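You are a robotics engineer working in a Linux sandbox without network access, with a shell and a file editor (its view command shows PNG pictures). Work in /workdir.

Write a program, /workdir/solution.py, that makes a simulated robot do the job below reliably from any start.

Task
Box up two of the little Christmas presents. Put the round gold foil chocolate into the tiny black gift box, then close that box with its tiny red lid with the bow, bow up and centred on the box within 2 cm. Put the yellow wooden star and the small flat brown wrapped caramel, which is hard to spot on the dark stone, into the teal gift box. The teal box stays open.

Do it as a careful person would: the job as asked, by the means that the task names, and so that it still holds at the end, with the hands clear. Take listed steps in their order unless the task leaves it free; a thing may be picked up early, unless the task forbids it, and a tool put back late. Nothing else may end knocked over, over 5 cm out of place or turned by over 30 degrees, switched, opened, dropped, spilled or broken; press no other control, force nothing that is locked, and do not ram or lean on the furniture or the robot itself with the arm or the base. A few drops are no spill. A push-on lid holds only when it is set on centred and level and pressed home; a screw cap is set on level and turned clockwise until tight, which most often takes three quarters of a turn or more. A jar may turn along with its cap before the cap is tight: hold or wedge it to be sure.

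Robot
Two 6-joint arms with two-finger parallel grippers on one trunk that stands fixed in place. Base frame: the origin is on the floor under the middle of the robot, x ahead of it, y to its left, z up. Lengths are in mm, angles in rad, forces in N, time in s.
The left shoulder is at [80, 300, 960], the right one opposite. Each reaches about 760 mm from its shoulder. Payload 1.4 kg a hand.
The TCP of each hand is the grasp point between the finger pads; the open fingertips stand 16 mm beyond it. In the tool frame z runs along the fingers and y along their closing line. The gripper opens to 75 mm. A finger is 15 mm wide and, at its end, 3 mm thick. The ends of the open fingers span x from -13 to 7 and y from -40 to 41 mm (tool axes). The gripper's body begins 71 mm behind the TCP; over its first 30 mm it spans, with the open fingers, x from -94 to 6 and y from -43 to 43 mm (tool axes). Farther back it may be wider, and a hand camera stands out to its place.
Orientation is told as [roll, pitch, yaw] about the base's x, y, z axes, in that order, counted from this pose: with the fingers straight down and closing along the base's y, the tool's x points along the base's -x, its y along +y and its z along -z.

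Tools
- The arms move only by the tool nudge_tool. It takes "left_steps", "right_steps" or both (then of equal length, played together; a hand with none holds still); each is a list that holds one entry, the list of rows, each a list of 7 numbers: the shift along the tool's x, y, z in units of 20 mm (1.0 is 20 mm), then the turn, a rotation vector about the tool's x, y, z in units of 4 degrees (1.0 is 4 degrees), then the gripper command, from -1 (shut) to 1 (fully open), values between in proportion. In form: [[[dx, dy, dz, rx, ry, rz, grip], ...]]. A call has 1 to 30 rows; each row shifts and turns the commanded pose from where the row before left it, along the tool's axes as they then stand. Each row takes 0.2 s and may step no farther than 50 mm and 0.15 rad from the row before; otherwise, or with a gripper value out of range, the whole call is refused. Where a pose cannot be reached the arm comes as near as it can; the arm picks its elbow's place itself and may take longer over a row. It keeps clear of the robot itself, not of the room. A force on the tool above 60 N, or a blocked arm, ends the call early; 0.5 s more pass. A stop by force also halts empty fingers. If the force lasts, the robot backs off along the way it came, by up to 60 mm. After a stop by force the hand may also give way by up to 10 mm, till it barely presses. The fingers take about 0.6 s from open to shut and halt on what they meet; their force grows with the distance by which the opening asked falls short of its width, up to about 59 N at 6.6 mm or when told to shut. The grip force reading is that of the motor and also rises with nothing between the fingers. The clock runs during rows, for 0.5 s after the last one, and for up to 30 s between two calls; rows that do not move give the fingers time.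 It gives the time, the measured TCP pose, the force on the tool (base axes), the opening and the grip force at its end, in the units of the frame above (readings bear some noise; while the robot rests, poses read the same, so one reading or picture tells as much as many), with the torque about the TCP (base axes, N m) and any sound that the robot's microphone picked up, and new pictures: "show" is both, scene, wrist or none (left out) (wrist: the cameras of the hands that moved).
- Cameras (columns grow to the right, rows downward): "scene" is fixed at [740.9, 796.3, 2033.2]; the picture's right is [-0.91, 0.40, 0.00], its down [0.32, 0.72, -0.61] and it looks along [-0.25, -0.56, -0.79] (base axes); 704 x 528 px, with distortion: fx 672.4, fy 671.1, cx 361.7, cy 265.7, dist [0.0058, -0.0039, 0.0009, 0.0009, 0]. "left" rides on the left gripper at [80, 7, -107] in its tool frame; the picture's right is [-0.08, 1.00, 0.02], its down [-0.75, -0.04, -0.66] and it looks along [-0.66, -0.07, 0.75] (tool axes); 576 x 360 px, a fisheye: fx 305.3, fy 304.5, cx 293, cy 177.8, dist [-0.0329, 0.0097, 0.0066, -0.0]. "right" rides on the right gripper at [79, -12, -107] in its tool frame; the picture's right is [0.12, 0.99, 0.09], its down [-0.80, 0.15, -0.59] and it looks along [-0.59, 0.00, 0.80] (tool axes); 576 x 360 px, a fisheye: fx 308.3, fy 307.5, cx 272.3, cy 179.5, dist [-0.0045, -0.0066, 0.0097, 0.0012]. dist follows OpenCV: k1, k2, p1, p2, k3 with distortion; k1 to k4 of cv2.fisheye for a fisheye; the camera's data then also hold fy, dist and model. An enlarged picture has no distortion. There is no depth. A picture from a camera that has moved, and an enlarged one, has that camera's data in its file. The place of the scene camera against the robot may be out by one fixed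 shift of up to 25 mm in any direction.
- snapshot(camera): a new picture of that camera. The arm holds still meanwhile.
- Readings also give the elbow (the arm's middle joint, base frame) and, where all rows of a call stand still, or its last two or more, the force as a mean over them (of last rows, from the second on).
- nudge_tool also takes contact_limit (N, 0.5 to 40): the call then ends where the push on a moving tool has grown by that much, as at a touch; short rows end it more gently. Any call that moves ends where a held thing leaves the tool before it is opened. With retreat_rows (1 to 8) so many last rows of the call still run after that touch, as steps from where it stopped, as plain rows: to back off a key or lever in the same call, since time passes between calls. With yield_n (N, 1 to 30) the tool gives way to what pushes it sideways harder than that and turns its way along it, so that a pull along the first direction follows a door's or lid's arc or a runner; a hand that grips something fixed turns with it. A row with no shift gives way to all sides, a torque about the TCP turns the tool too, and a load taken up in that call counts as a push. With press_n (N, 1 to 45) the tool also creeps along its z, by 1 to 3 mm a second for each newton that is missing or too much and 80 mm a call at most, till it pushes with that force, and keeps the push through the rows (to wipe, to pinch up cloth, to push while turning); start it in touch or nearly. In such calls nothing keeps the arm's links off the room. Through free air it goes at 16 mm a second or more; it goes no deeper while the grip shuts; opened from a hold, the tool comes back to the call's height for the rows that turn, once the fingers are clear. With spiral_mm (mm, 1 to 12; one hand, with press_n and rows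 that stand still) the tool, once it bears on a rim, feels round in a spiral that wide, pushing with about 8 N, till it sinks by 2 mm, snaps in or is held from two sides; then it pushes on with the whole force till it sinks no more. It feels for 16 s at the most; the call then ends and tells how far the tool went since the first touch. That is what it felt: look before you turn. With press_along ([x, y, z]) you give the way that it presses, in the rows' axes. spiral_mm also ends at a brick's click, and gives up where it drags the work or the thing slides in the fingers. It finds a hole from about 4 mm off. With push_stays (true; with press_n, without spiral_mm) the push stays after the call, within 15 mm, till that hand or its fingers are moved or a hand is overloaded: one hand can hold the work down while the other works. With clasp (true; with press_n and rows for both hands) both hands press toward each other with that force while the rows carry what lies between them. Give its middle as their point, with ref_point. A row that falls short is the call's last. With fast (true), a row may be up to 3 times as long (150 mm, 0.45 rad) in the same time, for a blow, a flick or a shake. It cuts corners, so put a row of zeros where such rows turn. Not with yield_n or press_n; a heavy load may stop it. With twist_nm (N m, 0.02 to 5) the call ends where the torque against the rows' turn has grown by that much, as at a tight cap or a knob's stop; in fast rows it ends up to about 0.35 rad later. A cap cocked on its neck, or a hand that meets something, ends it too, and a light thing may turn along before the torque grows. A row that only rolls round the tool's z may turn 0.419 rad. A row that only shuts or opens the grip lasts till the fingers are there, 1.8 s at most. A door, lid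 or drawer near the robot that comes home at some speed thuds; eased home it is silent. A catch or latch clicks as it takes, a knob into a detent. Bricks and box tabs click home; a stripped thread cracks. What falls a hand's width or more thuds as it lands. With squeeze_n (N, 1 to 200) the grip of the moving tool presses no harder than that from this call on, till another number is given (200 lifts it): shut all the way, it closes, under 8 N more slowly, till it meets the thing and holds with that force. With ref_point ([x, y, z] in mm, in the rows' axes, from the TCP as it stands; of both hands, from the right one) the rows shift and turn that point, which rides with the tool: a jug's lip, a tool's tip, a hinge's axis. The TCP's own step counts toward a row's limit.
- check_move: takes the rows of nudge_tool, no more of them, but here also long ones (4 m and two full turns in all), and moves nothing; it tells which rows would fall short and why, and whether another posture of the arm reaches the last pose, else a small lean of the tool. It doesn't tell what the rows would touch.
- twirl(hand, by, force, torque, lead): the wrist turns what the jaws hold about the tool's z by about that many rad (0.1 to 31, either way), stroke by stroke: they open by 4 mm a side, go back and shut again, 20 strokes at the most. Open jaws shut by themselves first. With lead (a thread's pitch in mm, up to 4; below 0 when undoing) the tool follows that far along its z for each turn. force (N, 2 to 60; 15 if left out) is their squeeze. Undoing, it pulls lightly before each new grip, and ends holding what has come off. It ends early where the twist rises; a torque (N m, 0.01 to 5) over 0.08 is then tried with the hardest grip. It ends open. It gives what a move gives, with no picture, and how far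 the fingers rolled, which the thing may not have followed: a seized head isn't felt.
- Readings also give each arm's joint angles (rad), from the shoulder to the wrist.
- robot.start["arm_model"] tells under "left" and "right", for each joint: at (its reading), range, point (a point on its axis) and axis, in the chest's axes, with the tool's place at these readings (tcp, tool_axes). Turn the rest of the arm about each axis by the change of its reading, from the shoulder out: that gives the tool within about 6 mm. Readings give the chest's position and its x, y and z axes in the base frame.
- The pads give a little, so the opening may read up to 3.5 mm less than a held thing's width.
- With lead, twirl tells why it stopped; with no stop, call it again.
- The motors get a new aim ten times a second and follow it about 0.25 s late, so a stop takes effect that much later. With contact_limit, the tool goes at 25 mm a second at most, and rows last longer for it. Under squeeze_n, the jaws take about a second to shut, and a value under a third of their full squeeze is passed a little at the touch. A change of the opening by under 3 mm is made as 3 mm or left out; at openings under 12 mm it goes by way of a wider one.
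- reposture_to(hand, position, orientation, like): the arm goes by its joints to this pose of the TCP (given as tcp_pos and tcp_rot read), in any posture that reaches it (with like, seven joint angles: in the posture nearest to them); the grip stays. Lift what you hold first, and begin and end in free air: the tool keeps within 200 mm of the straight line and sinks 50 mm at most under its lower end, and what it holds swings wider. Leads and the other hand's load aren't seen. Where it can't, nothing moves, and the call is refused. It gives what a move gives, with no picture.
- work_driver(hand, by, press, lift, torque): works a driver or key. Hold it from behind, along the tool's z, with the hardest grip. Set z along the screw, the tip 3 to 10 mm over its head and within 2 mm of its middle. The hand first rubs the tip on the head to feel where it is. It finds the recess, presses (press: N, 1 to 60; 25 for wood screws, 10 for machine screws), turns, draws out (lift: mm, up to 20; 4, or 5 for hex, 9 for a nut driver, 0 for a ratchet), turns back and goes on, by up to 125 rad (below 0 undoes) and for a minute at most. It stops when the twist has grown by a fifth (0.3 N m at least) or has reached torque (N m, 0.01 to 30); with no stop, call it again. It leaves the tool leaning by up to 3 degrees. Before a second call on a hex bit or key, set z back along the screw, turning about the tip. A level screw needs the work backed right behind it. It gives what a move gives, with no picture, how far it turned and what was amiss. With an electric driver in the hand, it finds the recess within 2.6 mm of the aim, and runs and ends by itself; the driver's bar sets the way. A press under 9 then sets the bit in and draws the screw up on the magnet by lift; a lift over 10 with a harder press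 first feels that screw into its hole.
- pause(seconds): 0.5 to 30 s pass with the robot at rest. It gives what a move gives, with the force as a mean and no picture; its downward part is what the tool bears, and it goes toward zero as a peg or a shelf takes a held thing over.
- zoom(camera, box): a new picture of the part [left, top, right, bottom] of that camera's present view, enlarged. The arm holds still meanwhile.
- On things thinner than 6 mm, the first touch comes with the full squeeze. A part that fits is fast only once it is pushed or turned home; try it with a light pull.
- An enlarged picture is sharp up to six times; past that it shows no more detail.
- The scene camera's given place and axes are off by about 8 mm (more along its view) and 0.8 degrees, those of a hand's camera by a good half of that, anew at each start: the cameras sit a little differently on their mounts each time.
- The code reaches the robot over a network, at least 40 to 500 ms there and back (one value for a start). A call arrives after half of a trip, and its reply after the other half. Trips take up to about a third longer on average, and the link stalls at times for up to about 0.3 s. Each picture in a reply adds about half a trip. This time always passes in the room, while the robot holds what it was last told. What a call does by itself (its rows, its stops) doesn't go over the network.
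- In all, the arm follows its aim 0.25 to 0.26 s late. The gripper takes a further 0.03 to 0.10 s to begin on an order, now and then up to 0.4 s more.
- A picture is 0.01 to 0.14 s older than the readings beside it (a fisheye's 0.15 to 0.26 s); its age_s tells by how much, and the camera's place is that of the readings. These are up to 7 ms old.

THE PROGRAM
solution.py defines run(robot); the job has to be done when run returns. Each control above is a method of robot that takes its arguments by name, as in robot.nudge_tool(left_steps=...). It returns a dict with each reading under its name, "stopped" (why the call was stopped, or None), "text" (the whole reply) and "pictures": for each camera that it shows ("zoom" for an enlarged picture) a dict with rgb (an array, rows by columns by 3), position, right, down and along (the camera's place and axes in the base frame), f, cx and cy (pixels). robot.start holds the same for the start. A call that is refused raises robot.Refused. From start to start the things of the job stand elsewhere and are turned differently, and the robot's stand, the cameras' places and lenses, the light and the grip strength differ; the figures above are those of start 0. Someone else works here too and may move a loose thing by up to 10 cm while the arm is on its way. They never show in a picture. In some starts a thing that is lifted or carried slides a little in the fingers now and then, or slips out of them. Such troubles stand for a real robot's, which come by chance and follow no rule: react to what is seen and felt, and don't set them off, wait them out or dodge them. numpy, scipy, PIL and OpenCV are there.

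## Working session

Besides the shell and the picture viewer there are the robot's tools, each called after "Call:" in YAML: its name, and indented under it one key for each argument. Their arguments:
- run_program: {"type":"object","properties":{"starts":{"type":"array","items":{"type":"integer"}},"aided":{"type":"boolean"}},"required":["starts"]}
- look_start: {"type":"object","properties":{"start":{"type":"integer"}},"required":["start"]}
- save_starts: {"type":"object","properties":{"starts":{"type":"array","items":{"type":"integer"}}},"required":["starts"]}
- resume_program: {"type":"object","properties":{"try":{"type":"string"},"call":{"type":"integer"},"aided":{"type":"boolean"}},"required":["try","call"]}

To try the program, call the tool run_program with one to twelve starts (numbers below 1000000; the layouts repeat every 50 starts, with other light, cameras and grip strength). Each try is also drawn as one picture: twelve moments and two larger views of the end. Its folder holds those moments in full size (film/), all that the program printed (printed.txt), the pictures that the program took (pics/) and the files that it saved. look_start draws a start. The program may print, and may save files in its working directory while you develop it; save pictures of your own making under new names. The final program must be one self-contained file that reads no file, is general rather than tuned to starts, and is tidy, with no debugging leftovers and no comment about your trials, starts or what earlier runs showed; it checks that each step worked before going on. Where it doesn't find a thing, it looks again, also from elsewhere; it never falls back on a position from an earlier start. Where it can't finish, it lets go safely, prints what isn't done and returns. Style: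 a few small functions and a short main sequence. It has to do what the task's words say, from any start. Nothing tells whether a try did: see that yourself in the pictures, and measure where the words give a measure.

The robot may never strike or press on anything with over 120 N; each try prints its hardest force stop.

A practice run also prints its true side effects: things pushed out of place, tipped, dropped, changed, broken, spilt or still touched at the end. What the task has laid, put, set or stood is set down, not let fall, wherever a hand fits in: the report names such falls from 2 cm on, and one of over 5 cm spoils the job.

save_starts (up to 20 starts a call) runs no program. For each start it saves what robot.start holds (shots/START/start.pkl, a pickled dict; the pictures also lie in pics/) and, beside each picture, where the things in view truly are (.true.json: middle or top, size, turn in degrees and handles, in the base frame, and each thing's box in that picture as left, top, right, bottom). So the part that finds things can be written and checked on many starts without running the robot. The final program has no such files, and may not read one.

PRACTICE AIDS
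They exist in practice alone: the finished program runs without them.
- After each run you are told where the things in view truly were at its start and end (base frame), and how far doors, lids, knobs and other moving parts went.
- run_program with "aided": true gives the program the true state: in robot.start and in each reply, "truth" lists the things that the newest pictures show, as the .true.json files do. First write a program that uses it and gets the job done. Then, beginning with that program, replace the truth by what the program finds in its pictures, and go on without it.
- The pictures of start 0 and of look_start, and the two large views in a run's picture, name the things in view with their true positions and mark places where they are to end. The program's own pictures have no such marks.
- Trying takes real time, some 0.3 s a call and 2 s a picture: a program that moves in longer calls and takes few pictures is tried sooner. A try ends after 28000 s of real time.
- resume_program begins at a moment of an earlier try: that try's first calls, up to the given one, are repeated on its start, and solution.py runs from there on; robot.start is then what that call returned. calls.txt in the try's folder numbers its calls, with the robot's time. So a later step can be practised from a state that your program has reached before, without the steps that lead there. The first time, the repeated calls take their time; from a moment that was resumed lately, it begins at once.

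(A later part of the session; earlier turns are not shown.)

```bash
cd /workdir && cat dev/parts/p0* dev/parts/p1* dev/parts/p2* dev/parts/p3*
```

```text
"""Box up the presents: the chocolate into the black box and the lid on it, the star and the caramel into the teal box.

The scene camera finds the things by their outlines. The hands' cameras match the grain of the stone against its
picture, which tells where the soft arms truly are. A thing is moved in one grasp, or by way of a free place where
another grasp is needed, and after every move a new survey shows what is left to do.
Lengths are in mm and angles in rad; a "place" is a 4 x 4 pose, with z = 0 on the counter.
"""
from dataclasses import dataclass, replace
from functools import cached_property

import cv2
import numpy as np
from numpy.linalg import inv, norm
from scipy import ndimage
from scipy.optimize import least_squares, minimize
from scipy.spatial import ConvexHull
from scipy.spatial.transform import Rotation

SHOULDER_OUT, UPPER_ARM, FOREARM, WRIST = 20.0, 264.0, 252.2, 74.0
WRIST_TO_TCP = np.array([44.0, 0.0, 166.3])
FINGERS_DOWN = np.diag([-1, 1, -1])                       # the tool's axes where its angles read zero
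JOINT_RANGE = np.array([[-1.3, -1.0, 0.15, -1.2, -1.2, -2.04], [1.3, 1.6, 2.6, 1.75, 1.2, 2.04]])
JOINT_SPARE = np.array([0.1, 0.1, 0.12, 0.04, 0.1, 0.04])
ARM_ERRORS = np.r_[np.full(6, 0.04), np.full(3, 30.0)]    # usual offsets of the joints and of the arm's foot
FULL_GAP = 75.0
GRASP_ROOM = 15.0                                         # how much wider than a thing the fingers open
TIP_HEIGHT = 3.0                                          # least height of a hand above the counter
LEANS = np.radians([-20, -10, 0, 10, 20, 28, 35, 41, 46, 50, 52, 54])
SLANTS = [-6, -3, -2, -1, 0, 1, 2, 3, 6]                  # of the closing line, in steps of a thing's own slant
LID_OFF = 10.0                                            # how far a lid may be off the middle of its box
MOVES = 9                                                 # for each thing, at the most
STAGING_COST = 4.0                                        # for setting a thing down on the way
FALL_COSTS = ([0, 16, 28, 47], [0, 2, 13, 47])            # for letting go that high where the hand does not fit in
DRAG_GAP, DRAG_LENGTH = 50.0, 45.0                        # for drawing a far thing nearer with one fingertip
PAD = np.array([-1.0, 0.0, 9.0])                          # the point between the pads that holds small things
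PARKED = (170, 470, 100)                                  # ahead, outward and up
OUTLOOKS = [(450, 380, 0.31, 0), (470, 210, 0.38, 0), (450, 40, 0.52, 0.44)]    # ahead, outward, lean and roll
WRIST_BOX = [108, 0, 468, 360]                            # the part of a hand camera's view that is enlarged
COUNTER_HEIGHT = 910.0                                    # a first guess, which the survey corrects
MAP_CORNER, MAP_SIZE = np.array([280.0, -660.0]), np.array([630.0, 1320.0])
GRAIN_CELL = 0.7                                          # mm for each cell of the map of the stone's grain
SLIDE, SLIDE_AND_TURN = np.eye(6)[:3], np.eye(6)[[0, 1, 5]]
MM_PER_STEP = np.repeat([1, 200], 3)                      # weighs a shift and a rotation vector alike


class Setback(Exception):
    """A step did not work, or something is not where it was."""


# ---------------------------------------------------------------- geometry

def pose(position=(0, 0, 0), axes=np.eye(3)):
    """A 4 x 4 pose, or a stack of them."""
    position, axes = np.asarray(position, float), np.asarray(axes)
    out = np.zeros(np.broadcast_shapes(position.shape[:-1], axes.shape[:-2]) + (4, 4))
    out[..., :3, :3], out[..., :3, 3], out[..., 3, 3] = axes, position, 1
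    return out


def turn(axis, angle):
    """The pose turned by an angle, or by each of many, about "x", "y" or "z"."""
    angle = np.asarray(angle, float)
    axes = Rotation.from_euler(axis, angle.reshape(-1, 1)).as_matrix()
    return pose(axes=axes.reshape(angle.shape + (3, 3)))


def upright(x, y, yaw, z=0.0):
    return pose(np.stack(np.broadcast_arrays(x, y, z), -1)) @ turn("z", yaw)


def raised(place, height):
    return pose((0, 0, height)) @ place


def shrunk(place, factor):
    return pose(place[:3, 3] / factor, place[:3, :3])


def heading(place):
    return np.arctan2(place[..., 1, 0], place[..., 0, 0])


def apart(one, other):
    return norm(one[:2, 3] - other[:2, 3])


def carry(place, points):
    """Points given in a pose's frame, or in each of many, as seen from outside."""
    return np.asarray(points, float) @ np.swapaxes(place[..., :3, :3], -1, -2) + place[..., None, :3, 3]


def shifted(place, step):
    """The pose moved by a shift and a rotation vector, both in outer axes."""
    return pose(place[:3, 3] + step[:3], Rotation.from_rotvec(step[3:]).as_matrix() @ place[:3, :3])


def step_between(start, end):
    twist = Rotation.from_matrix(end[..., :3, :3] @ np.swapaxes(start[..., :3, :3], -1, -2)).as_rotvec()
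    return np.concatenate([end[..., :3, 3] - start[..., :3, 3], twist], -1)


def grid(*values):
    return np.stack(np.meshgrid(*values, indexing="ij"), -1).reshape(-1, len(values))


def tool_pose(joints):
    """Forward kinematics, from the point of the first axis at shoulder height."""
    swing, shoulder, elbow, pitch, side, roll = np.moveaxis(joints, -1, 0)
    return (turn("z", swing) @ pose((SHOULDER_OUT, 0, 0)) @ turn("y", shoulder) @ pose((0, 0, UPPER_ARM))
            @ turn("y", elbow) @ pose((0, 0, FOREARM)) @ turn("y", pitch) @ pose((0, 0, WRIST))
            @ turn("x", -side) @ turn("z", roll) @ pose(WRIST_TO_TCP))


def joint_angles(tool, least_elbow=0.0):
    """Inverse of tool_pose for one or many poses; out of reach, the arm points toward them."""
    wrist = tool[..., :3, 3] - tool[..., :3, :3] @ WRIST_TO_TCP
    swing = np.arctan2(wrist[..., 1], wrist[..., 0])
    axes = (turn("z", -swing) @ tool)[..., :3, :3]
    slope = np.pi - np.arctan2(axes[..., 0, 2], -axes[..., 2, 2])
    out = np.hypot(wrist[..., 0], wrist[..., 1]) - SHOULDER_OUT - WRIST * np.sin(slope)
    up = wrist[..., 2] - WRIST * np.cos(slope)
    cosine = (out**2 + up**2 - UPPER_ARM**2 - FOREARM**2) / (2 * UPPER_ARM * FOREARM)
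    elbow = np.arccos(np.clip(cosine, -1, np.cos(least_elbow)))
    shoulder = np.arctan2(out, up) - np.arctan2(FOREARM * np.sin(elbow), UPPER_ARM + FOREARM * np.cos(elbow))
    side = np.arcsin(np.clip(axes[..., 1, 2], -1, 1))
    roll = np.arctan2(axes[..., 1, 0], axes[..., 1, 1])
    return np.stack([swing, shoulder, elbow, slope - shoulder - elbow, side, roll], -1)


# ---------------------------------------------------------------- shapes

@dataclass(eq=False)
class Shape:
    """A thing as convex parts, with its origin under its middle."""
    name: str
    parts: list
    tint: tuple            # weights on log red, green and blue that make it stand out from its ground
    period: float = np.pi  # the least turn that leaves it looking the same
    glossy: bool = False   # shows its tint only when seen from above
    sure: float = 0.45     # the outline score from which it counts as seen
    walls: list = None     # the solid parts of a hollow thing
    patch: "Shape" = None  # a part with a tint of its own that is easier to spot
    grips: list = ()       # x, y, heading of the hand, and the width between the pads
    slant: float = 0.0     # how far the closing line may comfortably slope
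    waist: float = 8.0     # how high the fingertips may be and still hold it
    squeeze: float = 14.0
    give: float = 0.0      # how much narrower it can get under that squeeze
    slack: float = 5.0     # how far they open to let go in a box

    @cached_property
    def corners(self):
        return np.vstack(self.parts)

    @cached_property
    def radius(self):
        return norm(self.corners[:, :2], axis=1).max()

    @cached_property
    def size(self):
        return np.r_[np.ptp(self.corners[:, :2], axis=0), self.corners[:, 2].max()]

    @cached_property
    def skin(self):
        return wire(self.parts, 6)

    @cached_property
    def tinted(self):
        return [self, self.patch] if self.patch else [self]

    def squashed(self, axis, width):
        """The shape pressed together to a width along an axis."""
        def press(shape):
            return shape and replace(shape, parts=[part @ matrix for part in shape.parts], patch=press(shape.patch))
        matrix = np.eye(3) - max(1 - width / np.ptp(self.corners @ axis), 0) * np.outer(axis, axis)
        return press(self)


def block(length, width, foot, top):
    return grid([-length / 2, length / 2], [-width / 2, width / 2], [foot, top])


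def ring(along, across, height, count=16):
    angle = np.arange(count) * 2 * np.pi / count
    return np.c_[along * np.cos(angle), across * np.sin(angle), np.full(count, height)]


def repeated(part, count):
    return list(carry(turn("z", np.arange(count) * 2 * np.pi / count), part))


def open_box(name, length, width, height, wall, **looks):
    ends = repeated(block(wall, width, 0, height) + ((length - wall) / 2, 0, 0), 2)
    sides = repeated(block(length, wall, 0, height) + (0, (width - wall) / 2, 0), 2)
    return Shape(name, [block(length, width, 0, height)], walls=[block(length, width, 0, 2), *ends, *sides], **looks)


def wire(parts, spacing):
    """Points along the edges of convex parts."""
    edges = [part[[face[i - 1], face[i]]] for part in parts for face in ConvexHull(part).simplices for i in range(3)]
    points = np.vstack([*parts, *(np.linspace(a, b, 2 + int(norm(a - b) / spacing)) for a, b in edges)])
    return points[np.unique(points // spacing, axis=0, return_index=True)[1]]


def placed(places, *but):
    """The parts of all the shapes at their places, but for some."""
    return [carry(place, part) for shape, place in places.items() if shape not in but for part in shape.parts]


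def finger_parts(gap):
    """Both fingers in the tool frame, section by section from the tips."""
    cuts = [grid([back, 6.5], [gap / 2 + inner, gap / 2 + outer], [z]) for z, back, inner, outer in FINGER_CUTS]
    return [np.vstack(cuts[i:i + 2]) * (1, side, 1) for i in range(len(cuts) - 1) for side in (1, -1)]


def hand_points(gap):
    """Points all over a hand in the tool frame, for one gap or for each of many."""
    return HAND + np.multiply.outer(np.asarray(gap) / 2, HAND_SPREAD)


FINGER_CUTS = [(16, -5, 0, 2.6), (-10, -30, 1.0, 9.0), (-33, -52, 2, 20), (-54, -94, 3, 30), (-75, -94, 3, 30)]
FINGER = np.vstack([np.linspace((x0, a[3], a[0]), (x1, b[3], b[0]), 9) for a, b in zip(FINGER_CUTS, FINGER_CUTS[1:4])
                    for x0, x1 in ((6.5, 6.5), (a[1], b[1]))])
HOUSING = [grid([-100, 12], [-62, 62], [-100, -62]), grid([-130, 10], [-45, 45], [-200, -125]),
           carry(pose((89, 0, -114)) @ turn("y", -0.65), block(18, 62, -17.5, 17.5))]
HAND = np.vstack([FINGER, FINGER * (1, -1, 1), wire(HOUSING, 16)])
HAND_SPREAD = np.outer(np.repeat([1, -1, 0], [len(FINGER), len(FINGER), len(HAND) - 2 * len(FINGER)]), (0, 1, 0))

STAR_POINT = [(x, y, z) for x, y in ((0, 0), (15.3, -11.1), (38, 0), (15.3, 11.1)) for z in (0, 16)]
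ON_TWO_POINTS = upright(0, 8, np.pi / 2, 31) @ turn("y", -np.pi / 2)
DOME = np.vstack([ring(r, r, z) for r, z in ((9, 0), (11.5, 4), (11.5, 9), (9, 14), (4, 17.5))])
BOW = np.vstack([ring(r, 0.75 * r, z) for r, z in ((26.2, 10.3), (29.4, 12.6), (27.7, 16.4), (19, 20.4))])
WRAPPER = np.vstack([block(90, 16, 4, 8), block(40, 26, 0, 10), block(55, 10, 0, 18)])

BLACK_BOX = open_box("black box", 48, 34, 27, 2, tint=(-4, -4, 5))
TEAL_BOX = open_box("teal box", 100.5, 100.5, 62, 4, tint=(-4, 3, 1), period=np.pi / 2, sure=0.35)
CHOCOLATE = Shape("chocolate", [DOME], (3, 5, -8), 0.1, slant=0.19, waist=8.5,
                  grips=[(0, 0, yaw, 23) for yaw in np.arange(24) * np.pi / 12])
LID = Shape("lid", [block(48.5, 35.5, 4.2, 7.5), BOW], (1, -6, 4), sure=0.4, patch=Shape("bow", [BOW], (5, -5, 0)),
            grips=[(0, 0, i * np.pi / 2, (44, 58)[i % 2]) for i in range(4)], slant=0.06, waist=9,
            squeeze=1.5, give=14, slack=13)
STAR = Shape("star", repeated(STAR_POINT, 5), (3, 3, -5), 0.4 * np.pi, slant=0.015, waist=9, squeeze=32,
             grips=[(-31 * np.cos(yaw), -31 * np.sin(yaw), yaw + flip, 44)
                    for yaw in np.arange(5) * 0.4 * np.pi for flip in (0, np.pi)])
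STANDING_STAR = Shape("standing star", placed({STAR: ON_TWO_POINTS}), STAR.tint, sure=0.55,
                      grips=[(0, 0, 0, 16), (0, 0, np.pi, 16)])
CARAMEL = Shape("caramel", [WRAPPER], (14, -7, -10), glossy=True, sure=0.35, slant=0.05,
                grips=[(0, 0, 0, 26), (0, 0, np.pi, 26)])
BOX_OF = {CHOCOLATE: BLACK_BOX, LID: BLACK_BOX, STAR: TEAL_BOX, CARAMEL: TEAL_BOX}


# ---------------------------------------------------------------- pictures

@dataclass
class View:
    """A picture without distortion. Wholly black pixels count as unseen."""
    rgb: np.ndarray
    lens: np.ndarray
    place: np.ndarray

    @classmethod
    def of(cls, picture):
        lens = np.array([[picture["f"], 0, picture["cx"]], [0, picture["f"], picture["cy"]], [0, 0, 1]])
        axes = Rotation.from_matrix(np.c_[picture["right"], picture["down"], picture["along"]]).as_matrix()
        return cls(np.maximum(picture["rgb"], 1).astype(np.uint8), lens, pose(picture["position"], axes))

    def moved(self, step):
        return replace(self, place=shifted(self.place, np.asarray(step)))

    def seen_from(self, frame):
        return replace(self, place=frame @ self.place)

    def project(self, points):
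        ahead = (np.asarray(points) - self.place[:3, 3]) @ self.place[:3, :3] @ self.lens.T
        return ahead[..., :2] / np.maximum(ahead[..., 2:], 1)

    def ground(self, pixels):
        rays = np.c_[pixels, np.ones(len(pixels))] @ inv(self.lens).T @ self.place[:3, :3].T
        return self.place[:3, 3] - rays * (self.place[2, 3] / rays[:, 2:])

    def at_height(self, place, z):
        """The place at another height that lies on the same line of sight."""
        ray = self.place[:3, 3] - place[:3, 3]
        return pose(ray * (z - place[2, 3]) / ray[2]) @ place

    def sees(self, points):
        return ndimage.map_coordinates(self.rgb[..., 0], self.project(points).T[::-1], order=0) > 0

    def from_above(self, corner, size, cell):
        """The picture laid out on the counter, with x along rows and y down columns."""
        to_pixel = self.lens @ inv(self.place)[:3] @ [[cell, 0, corner[0]], [0, cell, corner[1]], [0, 0, 0], [0, 0, 1]]
        columns, rows = np.round(np.asarray(size) / cell).astype(int)
        plan = cv2.warpPerspective(self.rgb, to_pixel, (columns, rows), flags=cv2.INTER_LINEAR | cv2.WARP_INVERSE_MAP)
        plan[to_pixel[2, 0] * np.arange(columns) + to_pixel[2, 1] * np.arange(rows)[:, None] < -to_pixel[2, 2]] = 0
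        return plan

    def around(self, point, radius, cell):
        """A small square view centred on a point, where a pixel spans `cell` mm."""
        ray = (point - self.place[:3, 3]) @ self.place[:3, :3]
        axes = Rotation.from_euler("YX", [np.arctan2(ray[0], ray[2]), -np.arcsin(ray[1] / norm(ray))]).as_matrix()
        size = int(2 * radius / cell)
        lens = np.array([[norm(ray) / cell, 0, size / 2], [0, norm(ray) / cell, size / 2], [0, 0, 1]])
        fine = int(np.clip(np.ceil(self.lens[0, 0] / lens[0, 0]), 1, 4))
        shrink = np.array([[1, 0, (1 - fine) / 2], [0, 1, (1 - fine) / 2], [0, 0, fine]])
        rgb = cv2.warpPerspective(self.rgb, self.lens @ axes @ inv(lens) @ shrink, (size * fine,) * 2,
                                  flags=cv2.INTER_LINEAR | cv2.WARP_INVERSE_MAP).astype(np.float32)
        rgb[rgb == 0] = np.nan
        return View(cv2.resize(rgb, (size, size), interpolation=cv2.INTER_AREA), lens, self.place @ pose(axes=axes))

    def silhouette(self, parts, place):
        mask = np.zeros(self.rgb.shape[:2], np.uint8)
        for part in parts:
            corners = np.clip(self.project(carry(place, part)), -8000, 8000)
            cv2.fillConvexPoly(mask, cv2.convexHull(np.round(corners * 16).astype(np.int32)), 1, shift=4)
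        return mask

    def without(self, parts, place=pose(), margin=9):
        """The view with something that stands in the way blacked out."""
        hidden = cv2.dilate(self.silhouette(parts, place), np.ones((margin, margin)))
        return replace(self, rgb=self.rgb * (1 - hidden[..., None]))


def tones(view, part, place):
    """Log red, green and blue for each square millimetre of a part; NaN around it."""
    view = view.around(carry(place, part).mean(0), norm(np.ptp(part, axis=0)) / 2 + 3, 1.0)
    tone = np.log(cv2.GaussianBlur(view.rgb, (3, 3), 0) + 5)
    return np.where(view.silhouette([part], place)[..., None], tone, np.nan)


def colours(view, part, place):
    """Red and blue against green."""
    return tones(view, part, place) @ [[1, 0], [-1, -1], [0, 1]]


def area_of(colour, view, part, place):
    """How many square millimetres of a part show a colour."""
    alike = norm(colours(view, part, place) - colour, axis=2) < 0.2 + 0.25 * norm(colour)
    return cv2.morphologyEx(np.uint8(alike), cv2.MORPH_OPEN, np.ones((3, 3))).sum()


def changed_area(before, after, part, place):
    """How many square millimetres of a part look different in two views of one camera."""
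    differs = norm(tones(after, part, place) - tones(before, part, place), axis=2) > 0.4
    return cv2.morphologyEx(np.uint8(differs), cv2.MORPH_OPEN, np.ones((5, 5))).sum()


def unchanged(before, after, shape, place):
    """How alike the edges on a thing run in two views of one camera (0 to 1), or None if too little of it shows."""
    def directions(view):
        view = view.around(carry(place, shape.corners).mean(0), norm(shape.size) / 2 + 5, 1.0)
        down, across = np.gradient(cv2.GaussianBlur(np.log(view.rgb + 8), (5, 5), 0.9), axis=(0, 1))
        return np.sum((across + 1j * down)**2, 2)[cv2.dilate(view.silhouette(shape.parts, place), None) > 0]
    edges = np.array([directions(before), directions(after)])
    seen = np.isfinite(edges).all(0)
    one, other = edges[:, seen] / (abs(edges[:, seen]) + 0.003)
    return np.vdot(one, other).real / (norm(one) * norm(other)) if seen.mean() > 0.2 else None


def is_new(background, view, shape, place):
    """Whether a match can be the thing: what a view without it, if there is one, already shows is something else."""
    return not background or (unchanged(background, view, shape, place) or 0) < 0.55


def crinkles(view, shape, place):
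    """How many times more fine detail a view shows on a thing than around it, up to about twice."""
    view = view.around(carry(place, shape.corners).mean(0), shape.radius + 20, 0.7)
    grey, inside = np.log(view.rgb.mean(2) + 6), view.silhouette(shape.parts, place)
    detail = abs(cv2.GaussianBlur(grey, (5, 5), 0.9) - cv2.GaussianBlur(grey, (9, 9), 2.2))
    outside = cv2.dilate(inside, disc(22)) > cv2.dilate(inside, disc(10))
    return min(np.nan_to_num(np.nanmedian(detail[inside > 0]) / np.nanmedian(detail[outside])), 2.2)


def sample(image, pixels):
    return cv2.remap(image, pixels.astype(np.float32), None, cv2.INTER_LINEAR, borderValue=np.nan)


class Contrast:
    """Scores how well a shape's outline parts its own tint from the ground, near one place of a view."""

    def __init__(self, view, shape, place, leeway, reach):
        self.shape, cell = shape, reach / 2
        middle = carry(place, shape.corners).mean(0)
        self.view = view.around(middle, 1.15 * norm(shape.size) / 2 + leeway + 3 * reach, cell)
        self.tint = cv2.GaussianBlur(np.log(self.view.rgb + 5) @ np.float32(shape.tint), (5, 5), 1.1)

    def outline(self, place, count):
        silhouette = self.view.silhouette(self.shape.parts, place)
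        contours, _ = cv2.findContours(silhouette, cv2.RETR_EXTERNAL, cv2.CHAIN_APPROX_NONE)
        contours = [c[:, 0] for c in contours] or [np.zeros((1, 2))]
        points = np.vstack(contours)
        along = np.vstack([np.roll(c, -3, 0) - np.roll(c, 3, 0) for c in contours])
        inward = along[:, ::-1] * (1, -1) / (norm(along, axis=1, keepdims=True) + 1e-6)
        every = max(1, len(points) // count)
        return points[::every], inward[::every]

    def score(self, place, shifts=np.zeros((1, 2)), count=1000):
        """From 0 (nothing there) toward 1, for each shift of the outline in pixels."""
        points, inward = self.outline(place, count)
        points = points + shifts[:, None]
        rise = sample(self.tint, points + 2 * inward) - sample(self.tint, points - 2 * inward)
        seen = np.isfinite(rise).sum(1)
        return np.nansum(rise / (1 + abs(rise)), 1) / np.maximum(seen, 0.6 * len(inward))


def showing(views, shape, place):
    """How clearly the views show a shape at a place."""
    return np.mean([Contrast(view, part, place, 0, 1.5).score(place) for view in views for part in shape.tinted])


def fit(views, shape, place, ways=SLIDE_AND_TURN, reaches=(3.0, 1.2, 0.5), leash=np.inf):
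    """Refine a pose along some ways, each a shift and a rotation vector. Returns it with its score."""
    ways, start = np.asarray(ways) * np.repeat([1, 2 / norm(shape.size)], 3), place[:3, 3]

    def misfit(x):
        moved = shifted(place, x @ ways)
        return (norm(moved[:3, 3] - start) / leash)**2 - np.mean([judge.score(moved) for judge in judges])
    for reach in reaches:
        judges = [Contrast(view, part, place, 3 * reach, reach) for view in views for part in shape.tinted]
        simplex = np.vstack([np.zeros(len(ways)), reach * np.eye(len(ways))])
        best = minimize(misfit, simplex[0], method="Nelder-Mead",
                        options=dict(initial_simplex=simplex, xatol=0.1 * reach, fatol=0.01))
        place = shifted(place, best.x @ ways)
    return place, showing(views, shape, place)


def search(view, shape, spots, keep=5):
    """The best places and scores for a shape standing at any of the spots (x, y), best first."""
    if not len(spots):
        return []
    tile = 0.1 * norm(view.place[:3, 3] - np.r_[spots.mean(0), 0])
    tiles = np.floor((spots - spots.min(0)) / tile) @ (1, 1000)
    yaws = np.linspace(0, shape.period, int(np.ceil(shape.period * shape.radius / 6)), endpoint=False)
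    rough = []
    for key in np.unique(tiles):
        group = np.c_[spots[tiles == key], np.full(np.sum(tiles == key), shape.size[2] / 2)]
        middle = group.mean(0)
        judge = Contrast(view, shape.patch or shape, upright(*middle[:2], 0), tile, 3.0)
        shifts = judge.view.project(group) - judge.view.project(middle)
        scores = np.array([judge.score(upright(*middle[:2], yaw), shifts, 30) for yaw in yaws])
        yaw, spot = np.unravel_index(scores.argmax(), scores.shape)
        rough.append((upright(*group[spot, :2], yaws[yaw]), scores.max()))
    rough.sort(key=lambda found: -found[1])
    return sorted((fit([view], shape, place) for place, _ in rough[:keep]), key=lambda found: -found[1])


def best_sighting(views, shape, spots, background, misses):
    """The place that one view shows clearly and another bears out best, or None. The scene camera's comes first."""
    def merit(found):
        index, place, score = found
        others = [fit([view], shape, place, reaches=(3.0, 1.2), leash=15)[1]
                  for view in views[:index] + views[index + 1:] if view.sees(place[None, :3, 3])[0]]
        return (score + 0.5 * max(others, default=0) + 0.3 * shape.glossy * crinkles(views[index], shape, place)
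                - 0.1 * sum(apart(place, miss) < 25 for miss in misses))
    seen = [(index, place, score) for index, view in enumerate(views)
            for place, score in search(view, shape, spots[view.sees(spots), :2])
            if score > shape.sure + 0.05 and is_new(background, views[0], shape, place)]
    return max(seen, key=merit)[1] if seen else None
```

```bash
cd /workdir && cat dev/parts/p4* dev/parts/p5*
```

```text
# ---------------------------------------------------------------- the counter

def grain(view, corner, size):
    """The stone's fine speckle seen from above, at even strength; 0 where unseen."""
    plan = view.from_above(corner, size, GRAIN_CELL)
    grey = np.log(plan.mean(2, dtype=np.float32) + 6)
    speckle = cv2.GaussianBlur(grey, (0, 0), 1.0) - cv2.GaussianBlur(grey, (0, 0), 3.5)
    speckle /= np.sqrt(cv2.GaussianBlur(speckle**2, (0, 0), 5)) + 0.004
    return speckle * cv2.erode(plan.all(2).astype(np.uint8), np.ones((13, 13)))


def match_grain(view, stone, leeway, patch=48, span=432):
    """Rows of x, y where the view puts a patch of stone and x, y where the map has it."""
    start = ((view.place[:2, 3] + 130 * view.place[:2, 2] - MAP_CORNER) / GRAIN_CELL).astype(int) - span // 2
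    seen = grain(view, MAP_CORNER + start * GRAIN_CELL, [span * GRAIN_CELL] * 2)
    known = cv2.warpAffine(stone, np.c_[np.eye(2), leeway - start], (span + 2 * leeway,) * 2)
    pairs = []
    for i, j in grid(*[np.arange(0, span - patch + 1, patch // 2)] * 2):
        piece, wide = seen[j:j + patch, i:i + patch], patch + 2 * leeway
        if np.mean(piece != 0) < 0.75:
            continue
        likeness = cv2.matchTemplate(known[j:j + wide, i:i + wide], piece, cv2.TM_CCORR) / patch**2
        _, peak, _, (x, y) = cv2.minMaxLoc(likeness)
        if peak > 0.12 and 0 < min(x, y) and max(x, y) < 2 * leeway:
            before, after = likeness[[y, y - 1], [x - 1, x]], likeness[[y, y + 1], [x + 1, x]]
            shift = np.array([x, y]) - leeway + (before - after) / (2 * (before + after) - 4 * peak)
            middle = MAP_CORNER + (start + (i, j) + (patch - 1) / 2) * GRAIN_CELL
            pairs.append([*middle, *(middle + shift * GRAIN_CELL)])
    return np.reshape(pairs, (-1, 4))


def register(view, stone, leeways, doubt):
    """Find a hand camera's place from the grain. Returns the view, points and their pixels, or None."""
    guess, spread = view, doubt / MM_PER_STEP
    for leeway in leeways:
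        pairs = match_grain(view, stone, leeway)
        if len(pairs) >= 8:
            model = cv2.estimateAffine2D if leeway > 20 else cv2.findHomography
            _, agree = model(pairs[:, :2].copy(), pairs[:, 2:].copy(), method=cv2.RANSAC,
                             ransacReprojThreshold=0.7 + leeway / 30, maxIters=20000)
            pairs = pairs[agree.ravel() > 0]
        if len(pairs) < 8:
            return None
        pixels, points = view.project(np.insert(pairs[:, :2], 2, 0, 1)), np.insert(pairs[:, 2:], 2, 0, 1)

        def misfit(step):
            return np.r_[(guess.moved(step).project(points) - pixels).ravel(), step / spread]
        view = guess.moved(least_squares(misfit, np.zeros(6), loss="soft_l1", x_scale=spread).x)
    return (view, points, pixels) if len(points) >= 14 else None


def disc(radius):
    return cv2.getStructuringElement(cv2.MORPH_ELLIPSE, (2 * int(radius) + 1,) * 2)


def on_map(layer, points):
    """The values of a map, one cell to the millimetre, under some points."""
    cells = np.clip(points[..., :2] - MAP_CORNER + 0.5, 0, MAP_SIZE - 1).astype(np.int32)
    return layer[cells[..., 1], cells[..., 0]]


def bare_stone(view, matched):
    """A map of the empty counter: the areas between clear edges that lie in its middle or hold matched grain."""
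    plan = replace(view, rgb=cv2.blur(view.rgb, (3, 3))).from_above(MAP_CORNER, MAP_SIZE, 1)
    tone = cv2.GaussianBlur(np.log(cv2.medianBlur(plan, 7) + np.float32(20)), (0, 0), 1)
    slope = cv2.morphologyEx(3 * tone - 2 * tone.mean(2, keepdims=True), cv2.MORPH_GRADIENT, disc(2)).max(2)
    count, edges, stats, _ = cv2.connectedComponentsWithStats(np.uint8(slope > 0.14))
    clear = (ndimage.maximum(slope, edges, range(count)) > 0.28) & (stats[:, cv2.CC_STAT_AREA] > 120)
    count, areas = cv2.connectedComponents(cv2.erode(np.uint8(~clear[edges] & plan.all(2)), disc(5)))
    shares = np.bincount(on_map(areas, grid(range(520, 720, 4), range(-200, 200, 4))), minlength=count + 1)
    kept = np.bincount(on_map(areas, matched), minlength=count + 1) > 12
    kept[[0, 1 + shares[1:].argmax()]] = False, True
    return cv2.dilate(np.uint8(kept[areas]), disc(5))


class Counter:
    """The scene camera's picture of the counter. Its top is the plane z = 0 of all places."""

    def __init__(self, robot):
        self.robot, self.matched = robot, np.zeros((0, 3))
        camera = View.of(robot.start["pictures"]["scene"])
        self.view = View(camera.rgb.repeat(4, 0).repeat(4, 1), np.diag([4, 4, 1]) @ camera.lens,
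                         raised(camera.place, -COUNTER_HEIGHT))
        self.photograph()

    def photograph(self):
        """Piece a sharp picture of the working area together from enlarged tiles."""
        rgb = np.zeros_like(self.view.rgb)
        tile = np.array(rgb.shape[1::-1]) // 16
        area = self.view.project(grid(np.arange(330, 830, 10), np.arange(-560, 541, 10), [0]))
        for corner in grid(range(4), range(4)):
            if np.all(area // (4 * tile) == corner, 1).sum() > 15:
                box = np.r_[corner * tile, (corner + 1) * tile].tolist()
                part = View.of(self.robot.zoom(camera="scene", box=box)["pictures"]["zoom"])
                to_whole = self.view.lens @ inv(part.lens) @ [[1, 0, -2], [0, 1, -2], [0, 0, 1]]
                cv2.warpAffine(cv2.copyMakeBorder(part.rgb, 2, 2, 2, 2, cv2.BORDER_REPLICATE), to_whole[:2],
                               rgb.shape[1::-1], rgb, cv2.INTER_LINEAR, cv2.BORDER_TRANSPARENT)
        self.adopt(replace(self.view, rgb=rgb))

    def close_up(self, points):
        """A new enlarged view of the surroundings of some points."""
        half = np.array([88, 66])
        middle = np.clip(self.view.project(points).mean(0) // 4, half, np.array(self.view.rgb.shape[1::-1]) // 4 - half)
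        picture = self.robot.zoom(camera="scene", box=np.r_[middle - half, middle + half].astype(int).tolist())
        return replace(View.of(picture["pictures"]["zoom"]), place=self.view.place)

    def adopt(self, view):
        self.view, self.stone, self.bare = view, grain(view, MAP_CORNER, MAP_SIZE), bare_stone(view, self.matched)

    def front(self):
        """How far ahead the counter begins."""
        return MAP_CORNER[0] + np.percentile(self.bare[460:860].argmax(1), 20)

    def extend(self, view):
        """Add the grain that a hand's camera sees nearby and the scene camera does not."""
        below = np.int32((view.place[:2, 3] - MAP_CORNER) / GRAIN_CELL)
        near = cv2.circle(np.zeros_like(self.stone), below, 420, 1, -1)
        self.stone = np.where(self.stone == 0, near * grain(view, MAP_CORNER, MAP_SIZE), self.stone)

    def track(self, view):
        """Register a hand's camera whose place is roughly known."""
        return register(view, self.stone, (16, 5), 2) or register(view, self.stone, (50, 14, 5), 3)

    def recognise(self, view):
        """Register a hand's camera that may be far off, by trying many tilts of it."""
        best, most = None, 28
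        for tilt in sorted(grid([0, 1, -1, 2, -2], [0, 1, -1], [0, 1.5, -1.5]), key=norm):
            fix = register(view.moved(np.r_[0, 0, 0, 0.07 * view.place[:3, :3] @ tilt]), self.stone, (80, 14, 5), 25)
            if fix and len(fix[1]) > most:
                best, most = fix, len(fix[1])
            if most > 60:
                break
        return best

    def level(self, fixes):
        """Correct the scene camera's tilt, so that it lays the grain out as the hands' registered views do."""
        middle = pose((550, 0, 0))

        def tilted(angles):
            return self.view.seen_from(middle @ turn("x", angles[0]) @ turn("y", angles[1]) @ inv(middle))

        def misfit(x):
            gaps = [view.moved(step).ground(pixels) - tilted(x).ground(self.view.project(points))
                    for (view, points, pixels), step in zip(fixes, x[2:].reshape(-1, 6))]
            return np.r_[np.vstack(gaps).ravel(), 5 * x[:2]]
        best = least_squares(misfit, np.zeros(2 + 6 * len(fixes)), loss="soft_l1", f_scale=0.15, x_scale="jac")
        self.matched = np.vstack([points for _, points, _ in fixes])
        self.adopt(tilted(best.x))

    def islands(self, shape):
        """The spots where something of about this shape's size stands, with bare stone around it."""
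        rim = disc(shape.radius + 22) - np.pad(disc(shape.radius + 14), 8)
        around = cv2.filter2D(np.float32(self.bare), -1, rim / rim.sum(), borderType=cv2.BORDER_CONSTANT)
        spots = grid(range(340, 830, 3), range(-560, 560, 3), [shape.size[2] / 2])
        top = cv2.fillConvexPoly(0 * self.bare, cv2.convexHull(cv2.findNonZero(self.bare)), 1)
        spots = spots[on_map(top, spots) > 0]
        seen = self.view.ground(self.view.project(spots))
        return spots[(on_map(cv2.dilate(self.bare, disc(5)), seen) == 0) & (on_map(around, seen) > 0.2), :2]

    def standing_alone(self, shape, place):
        """What share of a thing's outline borders on bare stone."""
        judge = Contrast(self.view, shape, place, 10, 3.0)
        points, inward = judge.outline(place, 60)
        outside, inside = (on_map(self.bare, judge.view.ground(points + way * inward)) for way in (-7, 2))
        return np.mean(outside > inside)

    def find(self, shape, others, last=None, background=None, misses=()):
        """The likeliest place of a thing on the counter, away from the others, or None.

        Out of sight, it stays at its last place. Each miss, where the fingers felt nothing, counts against a place.
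        """
        view, spots = self.view.without(placed(others), margin=3), self.islands(shape)

        def merit(found):
            place, score = found
            return (score + 0.4 * self.standing_alone(shape, place) + 0.15 * shape.glossy * crinkles(view, shape, place)
                    - 0.1 * sum(apart(place, miss) < 25 for miss in misses))
        if last is not None and view.sees(carry(last, shape.skin)).mean() < 0.8:
            place, score = fit([view], shape, view.at_height(last, 0), SLIDE[:2], leash=20)
            return place if score > shape.sure + 0.15 else view.at_height(last, 0)
        spots = spots[view.sees(np.insert(spots, 2, shape.size[2] / 2, 1))]
        seen = [(place, score) for place, score in search(view, shape, spots, 20 if shape.glossy else 7)
                if score > shape.sure and is_new(background, view, shape, place)]
        if last is not None:
            again = fit([view], shape, view.at_height(last, 0))
            seen += [again] if again[1] > 0.7 * shape.sure else []
        if seen and shape.glossy:    # a glint can hide one of its ends
            best = max(seen, key=merit)[0]
            slid = [fit([view], shape, best @ pose((along, 0, 0)), leash=30) for along in (-20, 20)]
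            seen += [(place, score - 0.06) for place, score in slid]
        return max(seen, key=merit)[0] if seen else None

    def clutter(self, places):
        """A map of how high the things that are no part of the job can be, judged by their outlines."""
        view = self.view.without([carry(place, shape.corners) for shape, place in places.items()], margin=45)
        front = ndimage.minimum_filter1d(np.where(self.bare.any(1), self.bare.argmax(1), MAP_SIZE[0]), 121)
        covered = np.uint8((self.bare == 0) & (np.arange(MAP_SIZE[0]) > front[:, None] + 15))
        unknown = covered * view.from_above(MAP_CORNER, MAP_SIZE, 1).all(2)
        heights = np.float32(18) * cv2.morphologyEx(unknown, cv2.MORPH_OPEN, disc(6))
        column = cv2.morphologyEx(unknown, cv2.MORPH_OPEN, disc(25))
        for height in range(10, 190, 10):
            spread = view.place[2, 3] / (view.place[2, 3] - height)
            shadow = np.c_[spread * np.eye(2), (1 - spread) * (view.place[:2, 3] - MAP_CORNER)]
            column &= cv2.warpAffine(covered, shadow, covered.shape[::-1], flags=cv2.WARP_INVERSE_MAP, borderValue=1)
            heights[column > 0] = height + 10
        return heights


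# ---------------------------------------------------------------- the hands

class Hand:
    """One arm. It learns from its camera where its fingers truly are."""

    def __init__(self, robot, name):
        self.robot, self.name, self.side = robot, name, 1 if name == "left" else -1
        self.base = pose((60, 300 * self.side, 960 - COUNTER_HEIGHT))
        self.errors, self.fixes, self.mount = np.zeros(9), [], pose()
        self.opening = FULL_GAP
        self.load, self.hold, self.width = None, pose(), 0.0    # what it carries, where, and how wide unsqueezed
        self.read(robot.start)
        self.aim = self.joints

    def read(self, reply):
        axes = Rotation.from_euler("xyz", reply[self.name + "_tcp_rot"]).as_matrix() @ FINGERS_DOWN
        self.reading = pose(reply[self.name + "_tcp_pos"], axes)
        self.joints = joint_angles(inv(self.base) @ raised(self.reading, -COUNTER_HEIGHT))
        self.gap, self.motors = reply[self.name + "_finger_gap"], reply[self.name + "_joint angles"]

    def place_at(self, joints, errors=None):
        errors = self.errors if errors is None else errors
        return pose(errors[6:]) @ self.base @ tool_pose(joints + errors[:6])

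    def joints_for(self, place):
        tool = inv(pose(self.errors[6:]) @ self.base) @ place
        return joint_angles(tool, JOINT_RANGE[0, 2] + self.errors[2]) - self.errors[:6]

    @property
    def place(self):
        return self.place_at(self.joints)

    def bearing(self, point):
        return np.arctan2(point[1] - self.base[1, 3], point[0] - self.base[0, 3])

    def posture(self, x, outward, z, lean=0.0, roll=0.0):
        """Joint angles for a place on this arm's side, with the fingers leaning away from the arm."""
        y = outward * self.side
        place = upright(x, y, self.bearing((x, y)), z)
        return self.joints_for(place @ turn("y", np.pi - lean) @ turn("z", roll * self.side))

    def lifted(self, joints, height):
        """The same posture, swung up about the shoulder until the fingers are that much higher."""
        reach = norm(tool_pose(joints)[..., :2, 3], axis=-1) - SHOULDER_OUT
        return joints - np.multiply.outer(height / reach, np.eye(6)[1])

    def above(self, place, height):
        joints = self.joints_for(place)
        return self.place_at(self.lifted(joints, height)) @ inv(self.place_at(joints)) @ place

    def strain(self, places):
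        """A cost for nearing the joints' limits at some places; infinite beyond them."""
        joints = self.joints_for(places)
        room = np.minimum(joints - JOINT_RANGE[0], JOINT_RANGE[1] - joints) - JOINT_SPARE
        return np.where(room.min(-1) > 0, np.maximum(1 - room / 0.3, 0)**2 @ (3, 3, 6, 3, 3, 3), np.inf)

    def send(self, aims, **options):
        """Move the aim through joint angles, one row for each."""
        while len(aims):
            batch = aims[:30]
            tools = tool_pose(np.vstack([self.aim, batch]))
            rows = [[*step[:3] / 20, *np.degrees(step[3:]) / 4, 2 * self.opening / FULL_GAP - 1]
                    for step in step_between(pose(), inv(tools[:-1]) @ tools[1:])]
            reply = self.robot.nudge_tool(**{self.name + "_steps": [np.array(rows).tolist()]}, **options)
            self.read(reply)
            behind = norm((tool_pose(batch[-1]) - tool_pose(self.joints))[:3, 3])
            stop = reply["stopped"] or ("it falls short" if behind > 60 else None)
            done = 1 + norm(batch - self.joints, axis=1).argmin() if stop else len(batch)
            self.aim, aims = self.joints if stop else batch[-1], aims[done:]
            if stop and "left the tool" not in stop:    # also told when a thing only settles, so the camera decides
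                self.renew_aim()
                raise Setback(f"the {self.name} arm stopped: {stop}")

    def follow(self, path, stride=30):
        """Go through a list of joint angles, by about `stride` mm a row at most."""
        aims = [self.aim]
        for joints in np.clip(path, *JOINT_RANGE):
            course = tool_pose(np.linspace(aims[-1], joints, 11))
            steps = step_between(course[:-1], course[1:]) * np.repeat([1, 290], 3)
            length = 10 * norm(steps.reshape(-1, 3), axis=1).max()
            aims += list(np.linspace(aims[-1], joints, 2 + int(length / stride))[1:])
        self.send(np.array(aims[1:] + aims[-1:]))

    def steer(self, goal):
        """Move the aim by as much as the fingers are off a place nearby."""
        swung = self.above(self.place, goal[2, 3] - self.place[2, 3])
        if norm(step_between(swung, goal)[3:]) < 0.02:
            goal = pose(goal[:3, 3], swung[:3, :3])
        self.follow([self.joints_for(shifted(self.place_at(self.aim), step_between(self.place, goal)))], stride=7)

    def renew_aim(self):
        """Tell the arm its aim outright, since a stop or a row that fell short leaves it with another one."""
        reading = raised(self.base @ tool_pose(self.aim), COUNTER_HEIGHT)
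        angles = Rotation.from_matrix(reading[:3, :3] @ FINGERS_DOWN).as_euler("xyz")
        self.read(self.robot.reposture_to(hand=self.name, position=reading[:3, 3].tolist(), orientation=angles.tolist(),
                                          like=list(self.motors)))

    def grip(self, opening, **options):
        self.opening = min(opening, FULL_GAP)
        self.send(self.aim[None], **options)

    def let_go(self, room):
        self.grip(max(self.gap, self.width) + room)

    def glance(self):
        """The hand camera's view, placed in the tool frame."""
        view = View.of(self.robot.zoom(camera=self.name, box=WRIST_BOX)["pictures"]["zoom"])
        return view.seen_from(self.mount @ inv(self.reading))

    def find_fingers(self):
        """Correct the camera's place on its bracket by where it sees the open fingers against several backgrounds."""
        shifts = np.zeros((5, 3))
        for shift, roll in zip(shifts, np.linspace(-0.7, 0, 5)):
            self.follow([self.posture(*PARKED, roll=roll)])
            glance = self.glance()
            for _ in range(3):
                shift += mount_error(glance.seen_from(pose(shift)), self.gap)
        likely = shifts[norm(shifts, axis=1) < 22]
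        self.mount = pose(np.median(likely, 0)) if len(likely) else pose()

    def learn(self, joints, place):
        """Refit the arm's errors to the places found so far, trusting the newest most."""
        self.fixes = [fix for fix in self.fixes if norm(fix[0] - joints) > 0.12] + [(joints, place)]
        angles, places = map(np.array, zip(*self.fixes))
        doubt = np.r_[2 + norm(angles[:-1] - joints, axis=1), 0.15]

        def misfit(errors):
            steps = step_between(self.place_at(angles, errors), places)
            return np.r_[(steps * MM_PER_STEP / doubt[:, None]).ravel(), errors / ARM_ERRORS]
        self.errors = least_squares(misfit, self.errors, x_scale=ARM_ERRORS).x


def mount_error(view, gap):
    """The shift of a hand's camera that puts its lines of sight through both dark fingertips."""
    rows, offsets = [], []
    for tip in grid([-3], [-gap / 2 - 1, gap / 2 + 1], [16]):
        wide, narrow = view.around(tip, 24, 0.125), view.around(tip, 9, 0.125)
        drawn = cv2.GaussianBlur(np.float32(narrow.silhouette(finger_parts(gap), pose())), (0, 0), 3)
        likeness = cv2.matchTemplate(np.nan_to_num(wide.rgb.sum(2)), drawn, cv2.TM_CCOEFF_NORMED)
        ray = wide.place[:3, :3] @ inv(wide.lens) @ np.r_[cv2.minMaxLoc(likeness)[2] + narrow.lens[:2, 2], 1]
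        rows.append(np.cross(np.eye(3), ray))
        offsets.append(rows[-1] @ (tip - view.place[:3, 3]))
    return np.linalg.lstsq(np.vstack(rows), np.concatenate(offsets), rcond=None)[0]


def oversize(fixes):
    """By what factor the places found for the hands are too far apart for the arms' joint angles."""
    spread = np.r_[0.03, 0.02, ARM_ERRORS[:6], ARM_ERRORS]

    def misfit(x):
        errors = {"left": np.r_[x[2:8], x[14:]], "right": x[8:]}
        steps = [step_between(turn("z", x[1]) @ hand.place_at(joints, errors[hand.name]), shrunk(place, 1 + x[0]))
                 for hand, joints, place in fixes]
        return np.r_[np.ravel(steps * MM_PER_STEP), x / spread]
    return 1 + least_squares(misfit, np.zeros(len(spread)), x_scale=spread).x[0]
```

```bash
cd /workdir && cat dev/parts/p6*
```

```text
# ---------------------------------------------------------------- planning

class Terrain:
    """Maps of the heights on the counter, widened by safety margins."""

    def __init__(self, clutter, places, box=None):
        layers = {shape: self.draw(shape, place, clutter.shape) for shape, place in places.items()}
        self.tight = cv2.dilate(np.max([0 * clutter, *layers.values()], 0), disc(2))
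        self.loose = cv2.dilate(self.tight, disc(4))
        around = np.max([clutter, *(layers[shape] for shape in layers if shape is not box)], 0)
        self.near, self.wide = cv2.dilate(around, disc(5)), cv2.dilate(around, disc(12))
        self.travel = cv2.dilate(clutter, disc(22))

    @staticmethod
    def draw(shape, place, size):
        layer = np.zeros(size, np.float32)
        for part in shape.walls or shape.parts:
            corners = carry(place, part)
            outline = cv2.convexHull(np.int32(16 * (corners[:, :2] - MAP_CORNER)))
            cv2.fillConvexPoly(layer, outline, corners[:, 2].max(), shift=4)
        return layer

    def crowding(self, tools, gaps):
        """A cost for how close a hand comes to things it has no business with."""
        near, wide = (np.sqrt(np.maximum(hand_depth(layer, tools, gaps), 0)) for layer in (self.near, self.wide))
        return near + 0.3 * wide


def depth(layer, places, points):
    """How far points that ride on each of the places reach below a map of heights."""
    points = carry(places, points)
    return np.max(on_map(layer, points) - points[..., 2], -1)


def batches(size, *arrays):
    """Arrays of equal length piece by piece, which keeps the memory for work on them small."""
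    return zip(*(np.array_split(array, 1 + len(array) // size) for array in arrays))


def hand_depth(layer, tools, gaps):
    return np.concatenate([depth(layer, some, hand_points(gap)) for some, gap in batches(300, tools, gaps)])


def grasps_of(thing):
    """Tool poses in a thing's frame with the fingertips just off the counter, their widths and their costs."""
    choice = grid(range(len(thing.grips)), LEANS, SLANTS)
    (x, y, yaw, widths), lean, slant = np.array(thing.grips)[choice[:, 0].astype(int)].T, choice[:, 1], choice[:, 2]
    tools = upright(x, y, yaw) @ turn("x", slant * thing.slant) @ turn("y", np.pi - lean) @ pose(-PAD)
    tools[:, 2, 3] += TIP_HEIGHT / (1 + abs(slant)) - carry(tools, hand_points(widths))[..., 2].min(1)
    fine = carry(tools, FINGER * (1, 0, 1))[..., 2].min(1) < thing.waist
    return tools[fine], widths[fine], (((lean - 0.3) / 0.5)**2 + slant**2)[fine]


def reach_costs(hand, terrain, places, grasps, widths):
    """For each place (rows) and grasp, the cost of taking a thing up or setting it down there."""
    tools = places[:, None] @ grasps
    costs = hand.strain(tools)
    able = np.isfinite(costs)
    gaps = np.broadcast_to(widths + GRASP_ROOM, able.shape)[able]
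    blocked = hand_depth(terrain.tight, tools[able], gaps) > 4
    costs[able] += np.where(blocked, np.inf, terrain.crowding(tools[able], gaps))
    return costs


def seats_for(hand, terrain, thing, box, box_place):
    """Poses in which a thing touches down in or on a box, how far it then settles, and their costs."""
    def tilted(x, y, z, yaw, tilt):
        outward = hand.bearing(box_place[:3, 3]) - heading(box_place)
        return box_place @ turn("z", outward) @ upright(x, y, 0, z) @ turn("y", -tilt) @ turn("z", yaw - outward)
    if thing is LID:
        yaw, tilt = grid([0, np.pi], [0, 0.1, 0.2, 0.3]).T
        return tilted(0, 0, box.size[2] + 18 * tilt, yaw, tilt), 0 * tilt, 25 * tilt
    shifts = ([0, 7, -7, -13, -19], [0, -7, 7]) if box is TEAL_BOX else ([0], [0])
    x, y, yaw, tilt = grid(*shifts, np.arange(24) * np.pi / 12, [0, -0.25, 0.25, 0.5, 0.63, 0.75, 0.85, 0.95]).T
    seats = tilted(x, y, 0, yaw, tilt) @ pose((0, 0, -thing.size[2] / 2))
    heights = depth(terrain.tight, seats, thing.skin)
    seats[:, 2, 3] += heights
    fits = heights < box.size[2] - 8
    costs = (tilt / 0.3)**2 + np.hypot(x, y) / 20 + 2 * (depth(terrain.loose, seats, thing.skin) > 20)
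    return seats[fits], (heights - heights.min())[fits], costs[fits]


def seat_costs(hand, terrain, thing, seating, grasps, widths):
    """For each seat (rows) and grasp, its cost and the tool's pose at which the fingers let go."""
    seats, settles, awkward = seating
    tools = seats[:, None] @ grasps
    able = np.isfinite(hand.strain(tools))
    rows, columns = np.nonzero(able)
    gaps = widths[columns] + thing.slack
    lifts = np.maximum(hand_depth(terrain.tight, tools[able], gaps), 0) * (thing is not LID)
    tools[rows, columns, 2, 3] += lifts
    falls, costs = lifts + settles[rows], np.full(able.shape, np.inf)
    costs[able] = np.interp(falls, *FALL_COSTS, right=np.inf) + awkward[rows] + hand.strain(tools[able])
    costs[costs > costs.min(0, initial=np.inf) + 3] = np.inf
    rows, columns = np.nonzero(np.isfinite(costs))
    costs[rows, columns] += terrain.crowding(tools[rows, columns], widths[columns] + thing.slack)
    return costs, tools


def least_seat_costs(hand, terrain, thing, box, box_place, grasps, widths):
    """For each grasp, the cost of its best seat."""
    seating = seats_for(hand, terrain, thing, box, box_place)
    return np.concatenate([seat_costs(hand, terrain, thing, seating, *batch)[0].min(0, initial=np.inf)
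                           for batch in batches(40, grasps, widths)])


def staging_places(hand, counter, terrain, thing, origin):
    """Free places, well in from the edge, where a hand can leave a thing for the other or grasp it anew."""
    free = cv2.morphologyEx(counter.bare, cv2.MORPH_CLOSE, disc(6)) & (terrain.near == 0)
    spots = grid(range(380, 720, 5), range(-300, 301, 5))
    room = on_map(cv2.distanceTransform(free, cv2.DIST_L2, 5), spots) - thing.radius
    costs, chosen = np.where(room > 5, 3 * np.maximum(40 - room, 0), np.inf), []
    own, other = (norm(spots - hand.base[:2, 3] * (1, side), axis=1) for side in (1, -1))
    for reach in 3 * [np.maximum(own, other)] + [own]:
        if np.isfinite(costs.min()):
            chosen.append(spots[np.argmin(reach + costs)])
            costs[norm(spots - chosen[-1], axis=1) <= 35] = np.inf
    yaws = heading(origin) - hand.bearing(origin[:3, 3]) + np.arange(-thing.period / 2, thing.period / 2, 0.2)
    return np.reshape([upright(*spot, hand.bearing(spot) + yaw) for spot in chosen for yaw in yaws], (-1, 4, 4))


def plan_drag(hands, counter, terrain, thing, place, bearable):
    """For a thing too far off to grasp well: a hand, and the poses between which one fingertip draws it nearer."""
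    grasps, _, awkward = grasps_of(thing)
    hand = min(hands, key=lambda hand: apart(hand.base, place))
    outward = upright(*place[:2, 3], hand.bearing(place[:3, 3]))
    inward = pose(-DRAG_LENGTH * outward[:3, 0])
    far = apart(hand.base, place) > 560 and np.min([one.strain(place @ grasps) + awkward for one in hands]) > bearable
    room = on_map(counter.bare, carry(outward, grid(-thing.radius - DRAG_LENGTH - np.arange(20), [0], [0]))).any()
    if not (far and room) or depth(terrain.tight, inward @ place, thing.skin) > 1:
        return None
    behind = [16] if thing.size[1] < 30 else []    # the fingertip can hook a narrow thing
    beyond, lean, side = grid([*behind, 5, 0, -thing.radius / 3], np.radians([55, 60, 65]), [-1, 1]).T
    height = thing.size[2] - np.maximum(4, 0.65 * beyond)
    tools = (outward @ upright(beyond, 0, 0, height) @ turn("y", np.pi - lean) @ turn("z", -side * np.pi / 2)
             @ upright(0, -side * (DRAG_GAP / 2 + 3), 0, -16))
    gaps = np.full(len(tools), DRAG_GAP)
    costs = hand.strain(tools) + terrain.crowding(tools, gaps) - beyond
    for stroke_end in (tools, inward @ tools):
        costs[hand_depth(terrain.tight, stroke_end, gaps) > 0] = np.inf
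    return (hand, tools[costs.argmin()], inward @ tools[costs.argmin()]) if np.isfinite(costs.min()) else None


def plan_topple(hands, counter, terrain, place):
    """For a star that stands on edge: a hand, and the poses between which a fingertip tips it toward free stone."""
    grasps, _, awkward = grasps_of(STANDING_STAR)
    landing = grid([-30, 0, 30], range(20, 100, 5), [0])
    side = max((1, -1), key=lambda side: on_map(counter.bare, carry(place, side * landing)).sum())
    stroke = place @ upright(0, [0, side * DRAG_LENGTH], 0)
    widths = np.full(len(grasps), DRAG_GAP - GRASP_ROOM)
    for height in (46, 58):
        ends = raised(stroke, height)
        costs = awkward + [reach_costs(hand, terrain, ends, grasps, widths).sum(0) for hand in hands]
        if np.isfinite(costs.min()):
            hand, grasp = np.unravel_index(costs.argmin(), costs.shape)
            return hands[hand], *(ends @ grasps[grasp])
    raise Setback("no hand can lay the standing star flat")


def plan_move(hands, counter, terrain, thing, box, places):
    """The best next move of a thing: hand, grasp, width, and a staging place unless it goes straight to the box."""
    grasps, widths, awkward = grasps_of(thing)
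    at_thing, at_box = terrain(thing), terrain(thing, box)
    stages = np.concatenate([staging_places(hand, counter, at_thing, thing, places[thing]) for hand in hands])
    on_counter = np.concatenate([[places[thing]], stages])
    reach = np.array([np.hstack([reach_costs(hand, at_thing, on_counter, *batch)
                                 for batch in batches(200, grasps, widths)]) for hand in hands])
    seat = np.array([[least_seat_costs(hand, at_box, thing, box, places[box], grasps, widths)] for hand in hands])
    ways, stage = seat, reach[:, 1:]
    for _ in range(2):    # each round allows for one more stop on the way
        onward = np.min(stage + awkward + ways.min(1, keepdims=True), (0, 2)) + STAGING_COST
        ways = np.concatenate([seat, stage + onward[:, None]], 1)
    totals = reach[:, :1] + awkward + ways
    if not np.isfinite(totals.min()):
        raise Setback(f"no hand can bring the {thing.name} to the {box.name}")
    hand, way, grasp = np.unravel_index(totals.argmin(), totals.shape)
    return hands[hand], grasps[grasp], widths[grasp], stages[way - 1] if way else None
```

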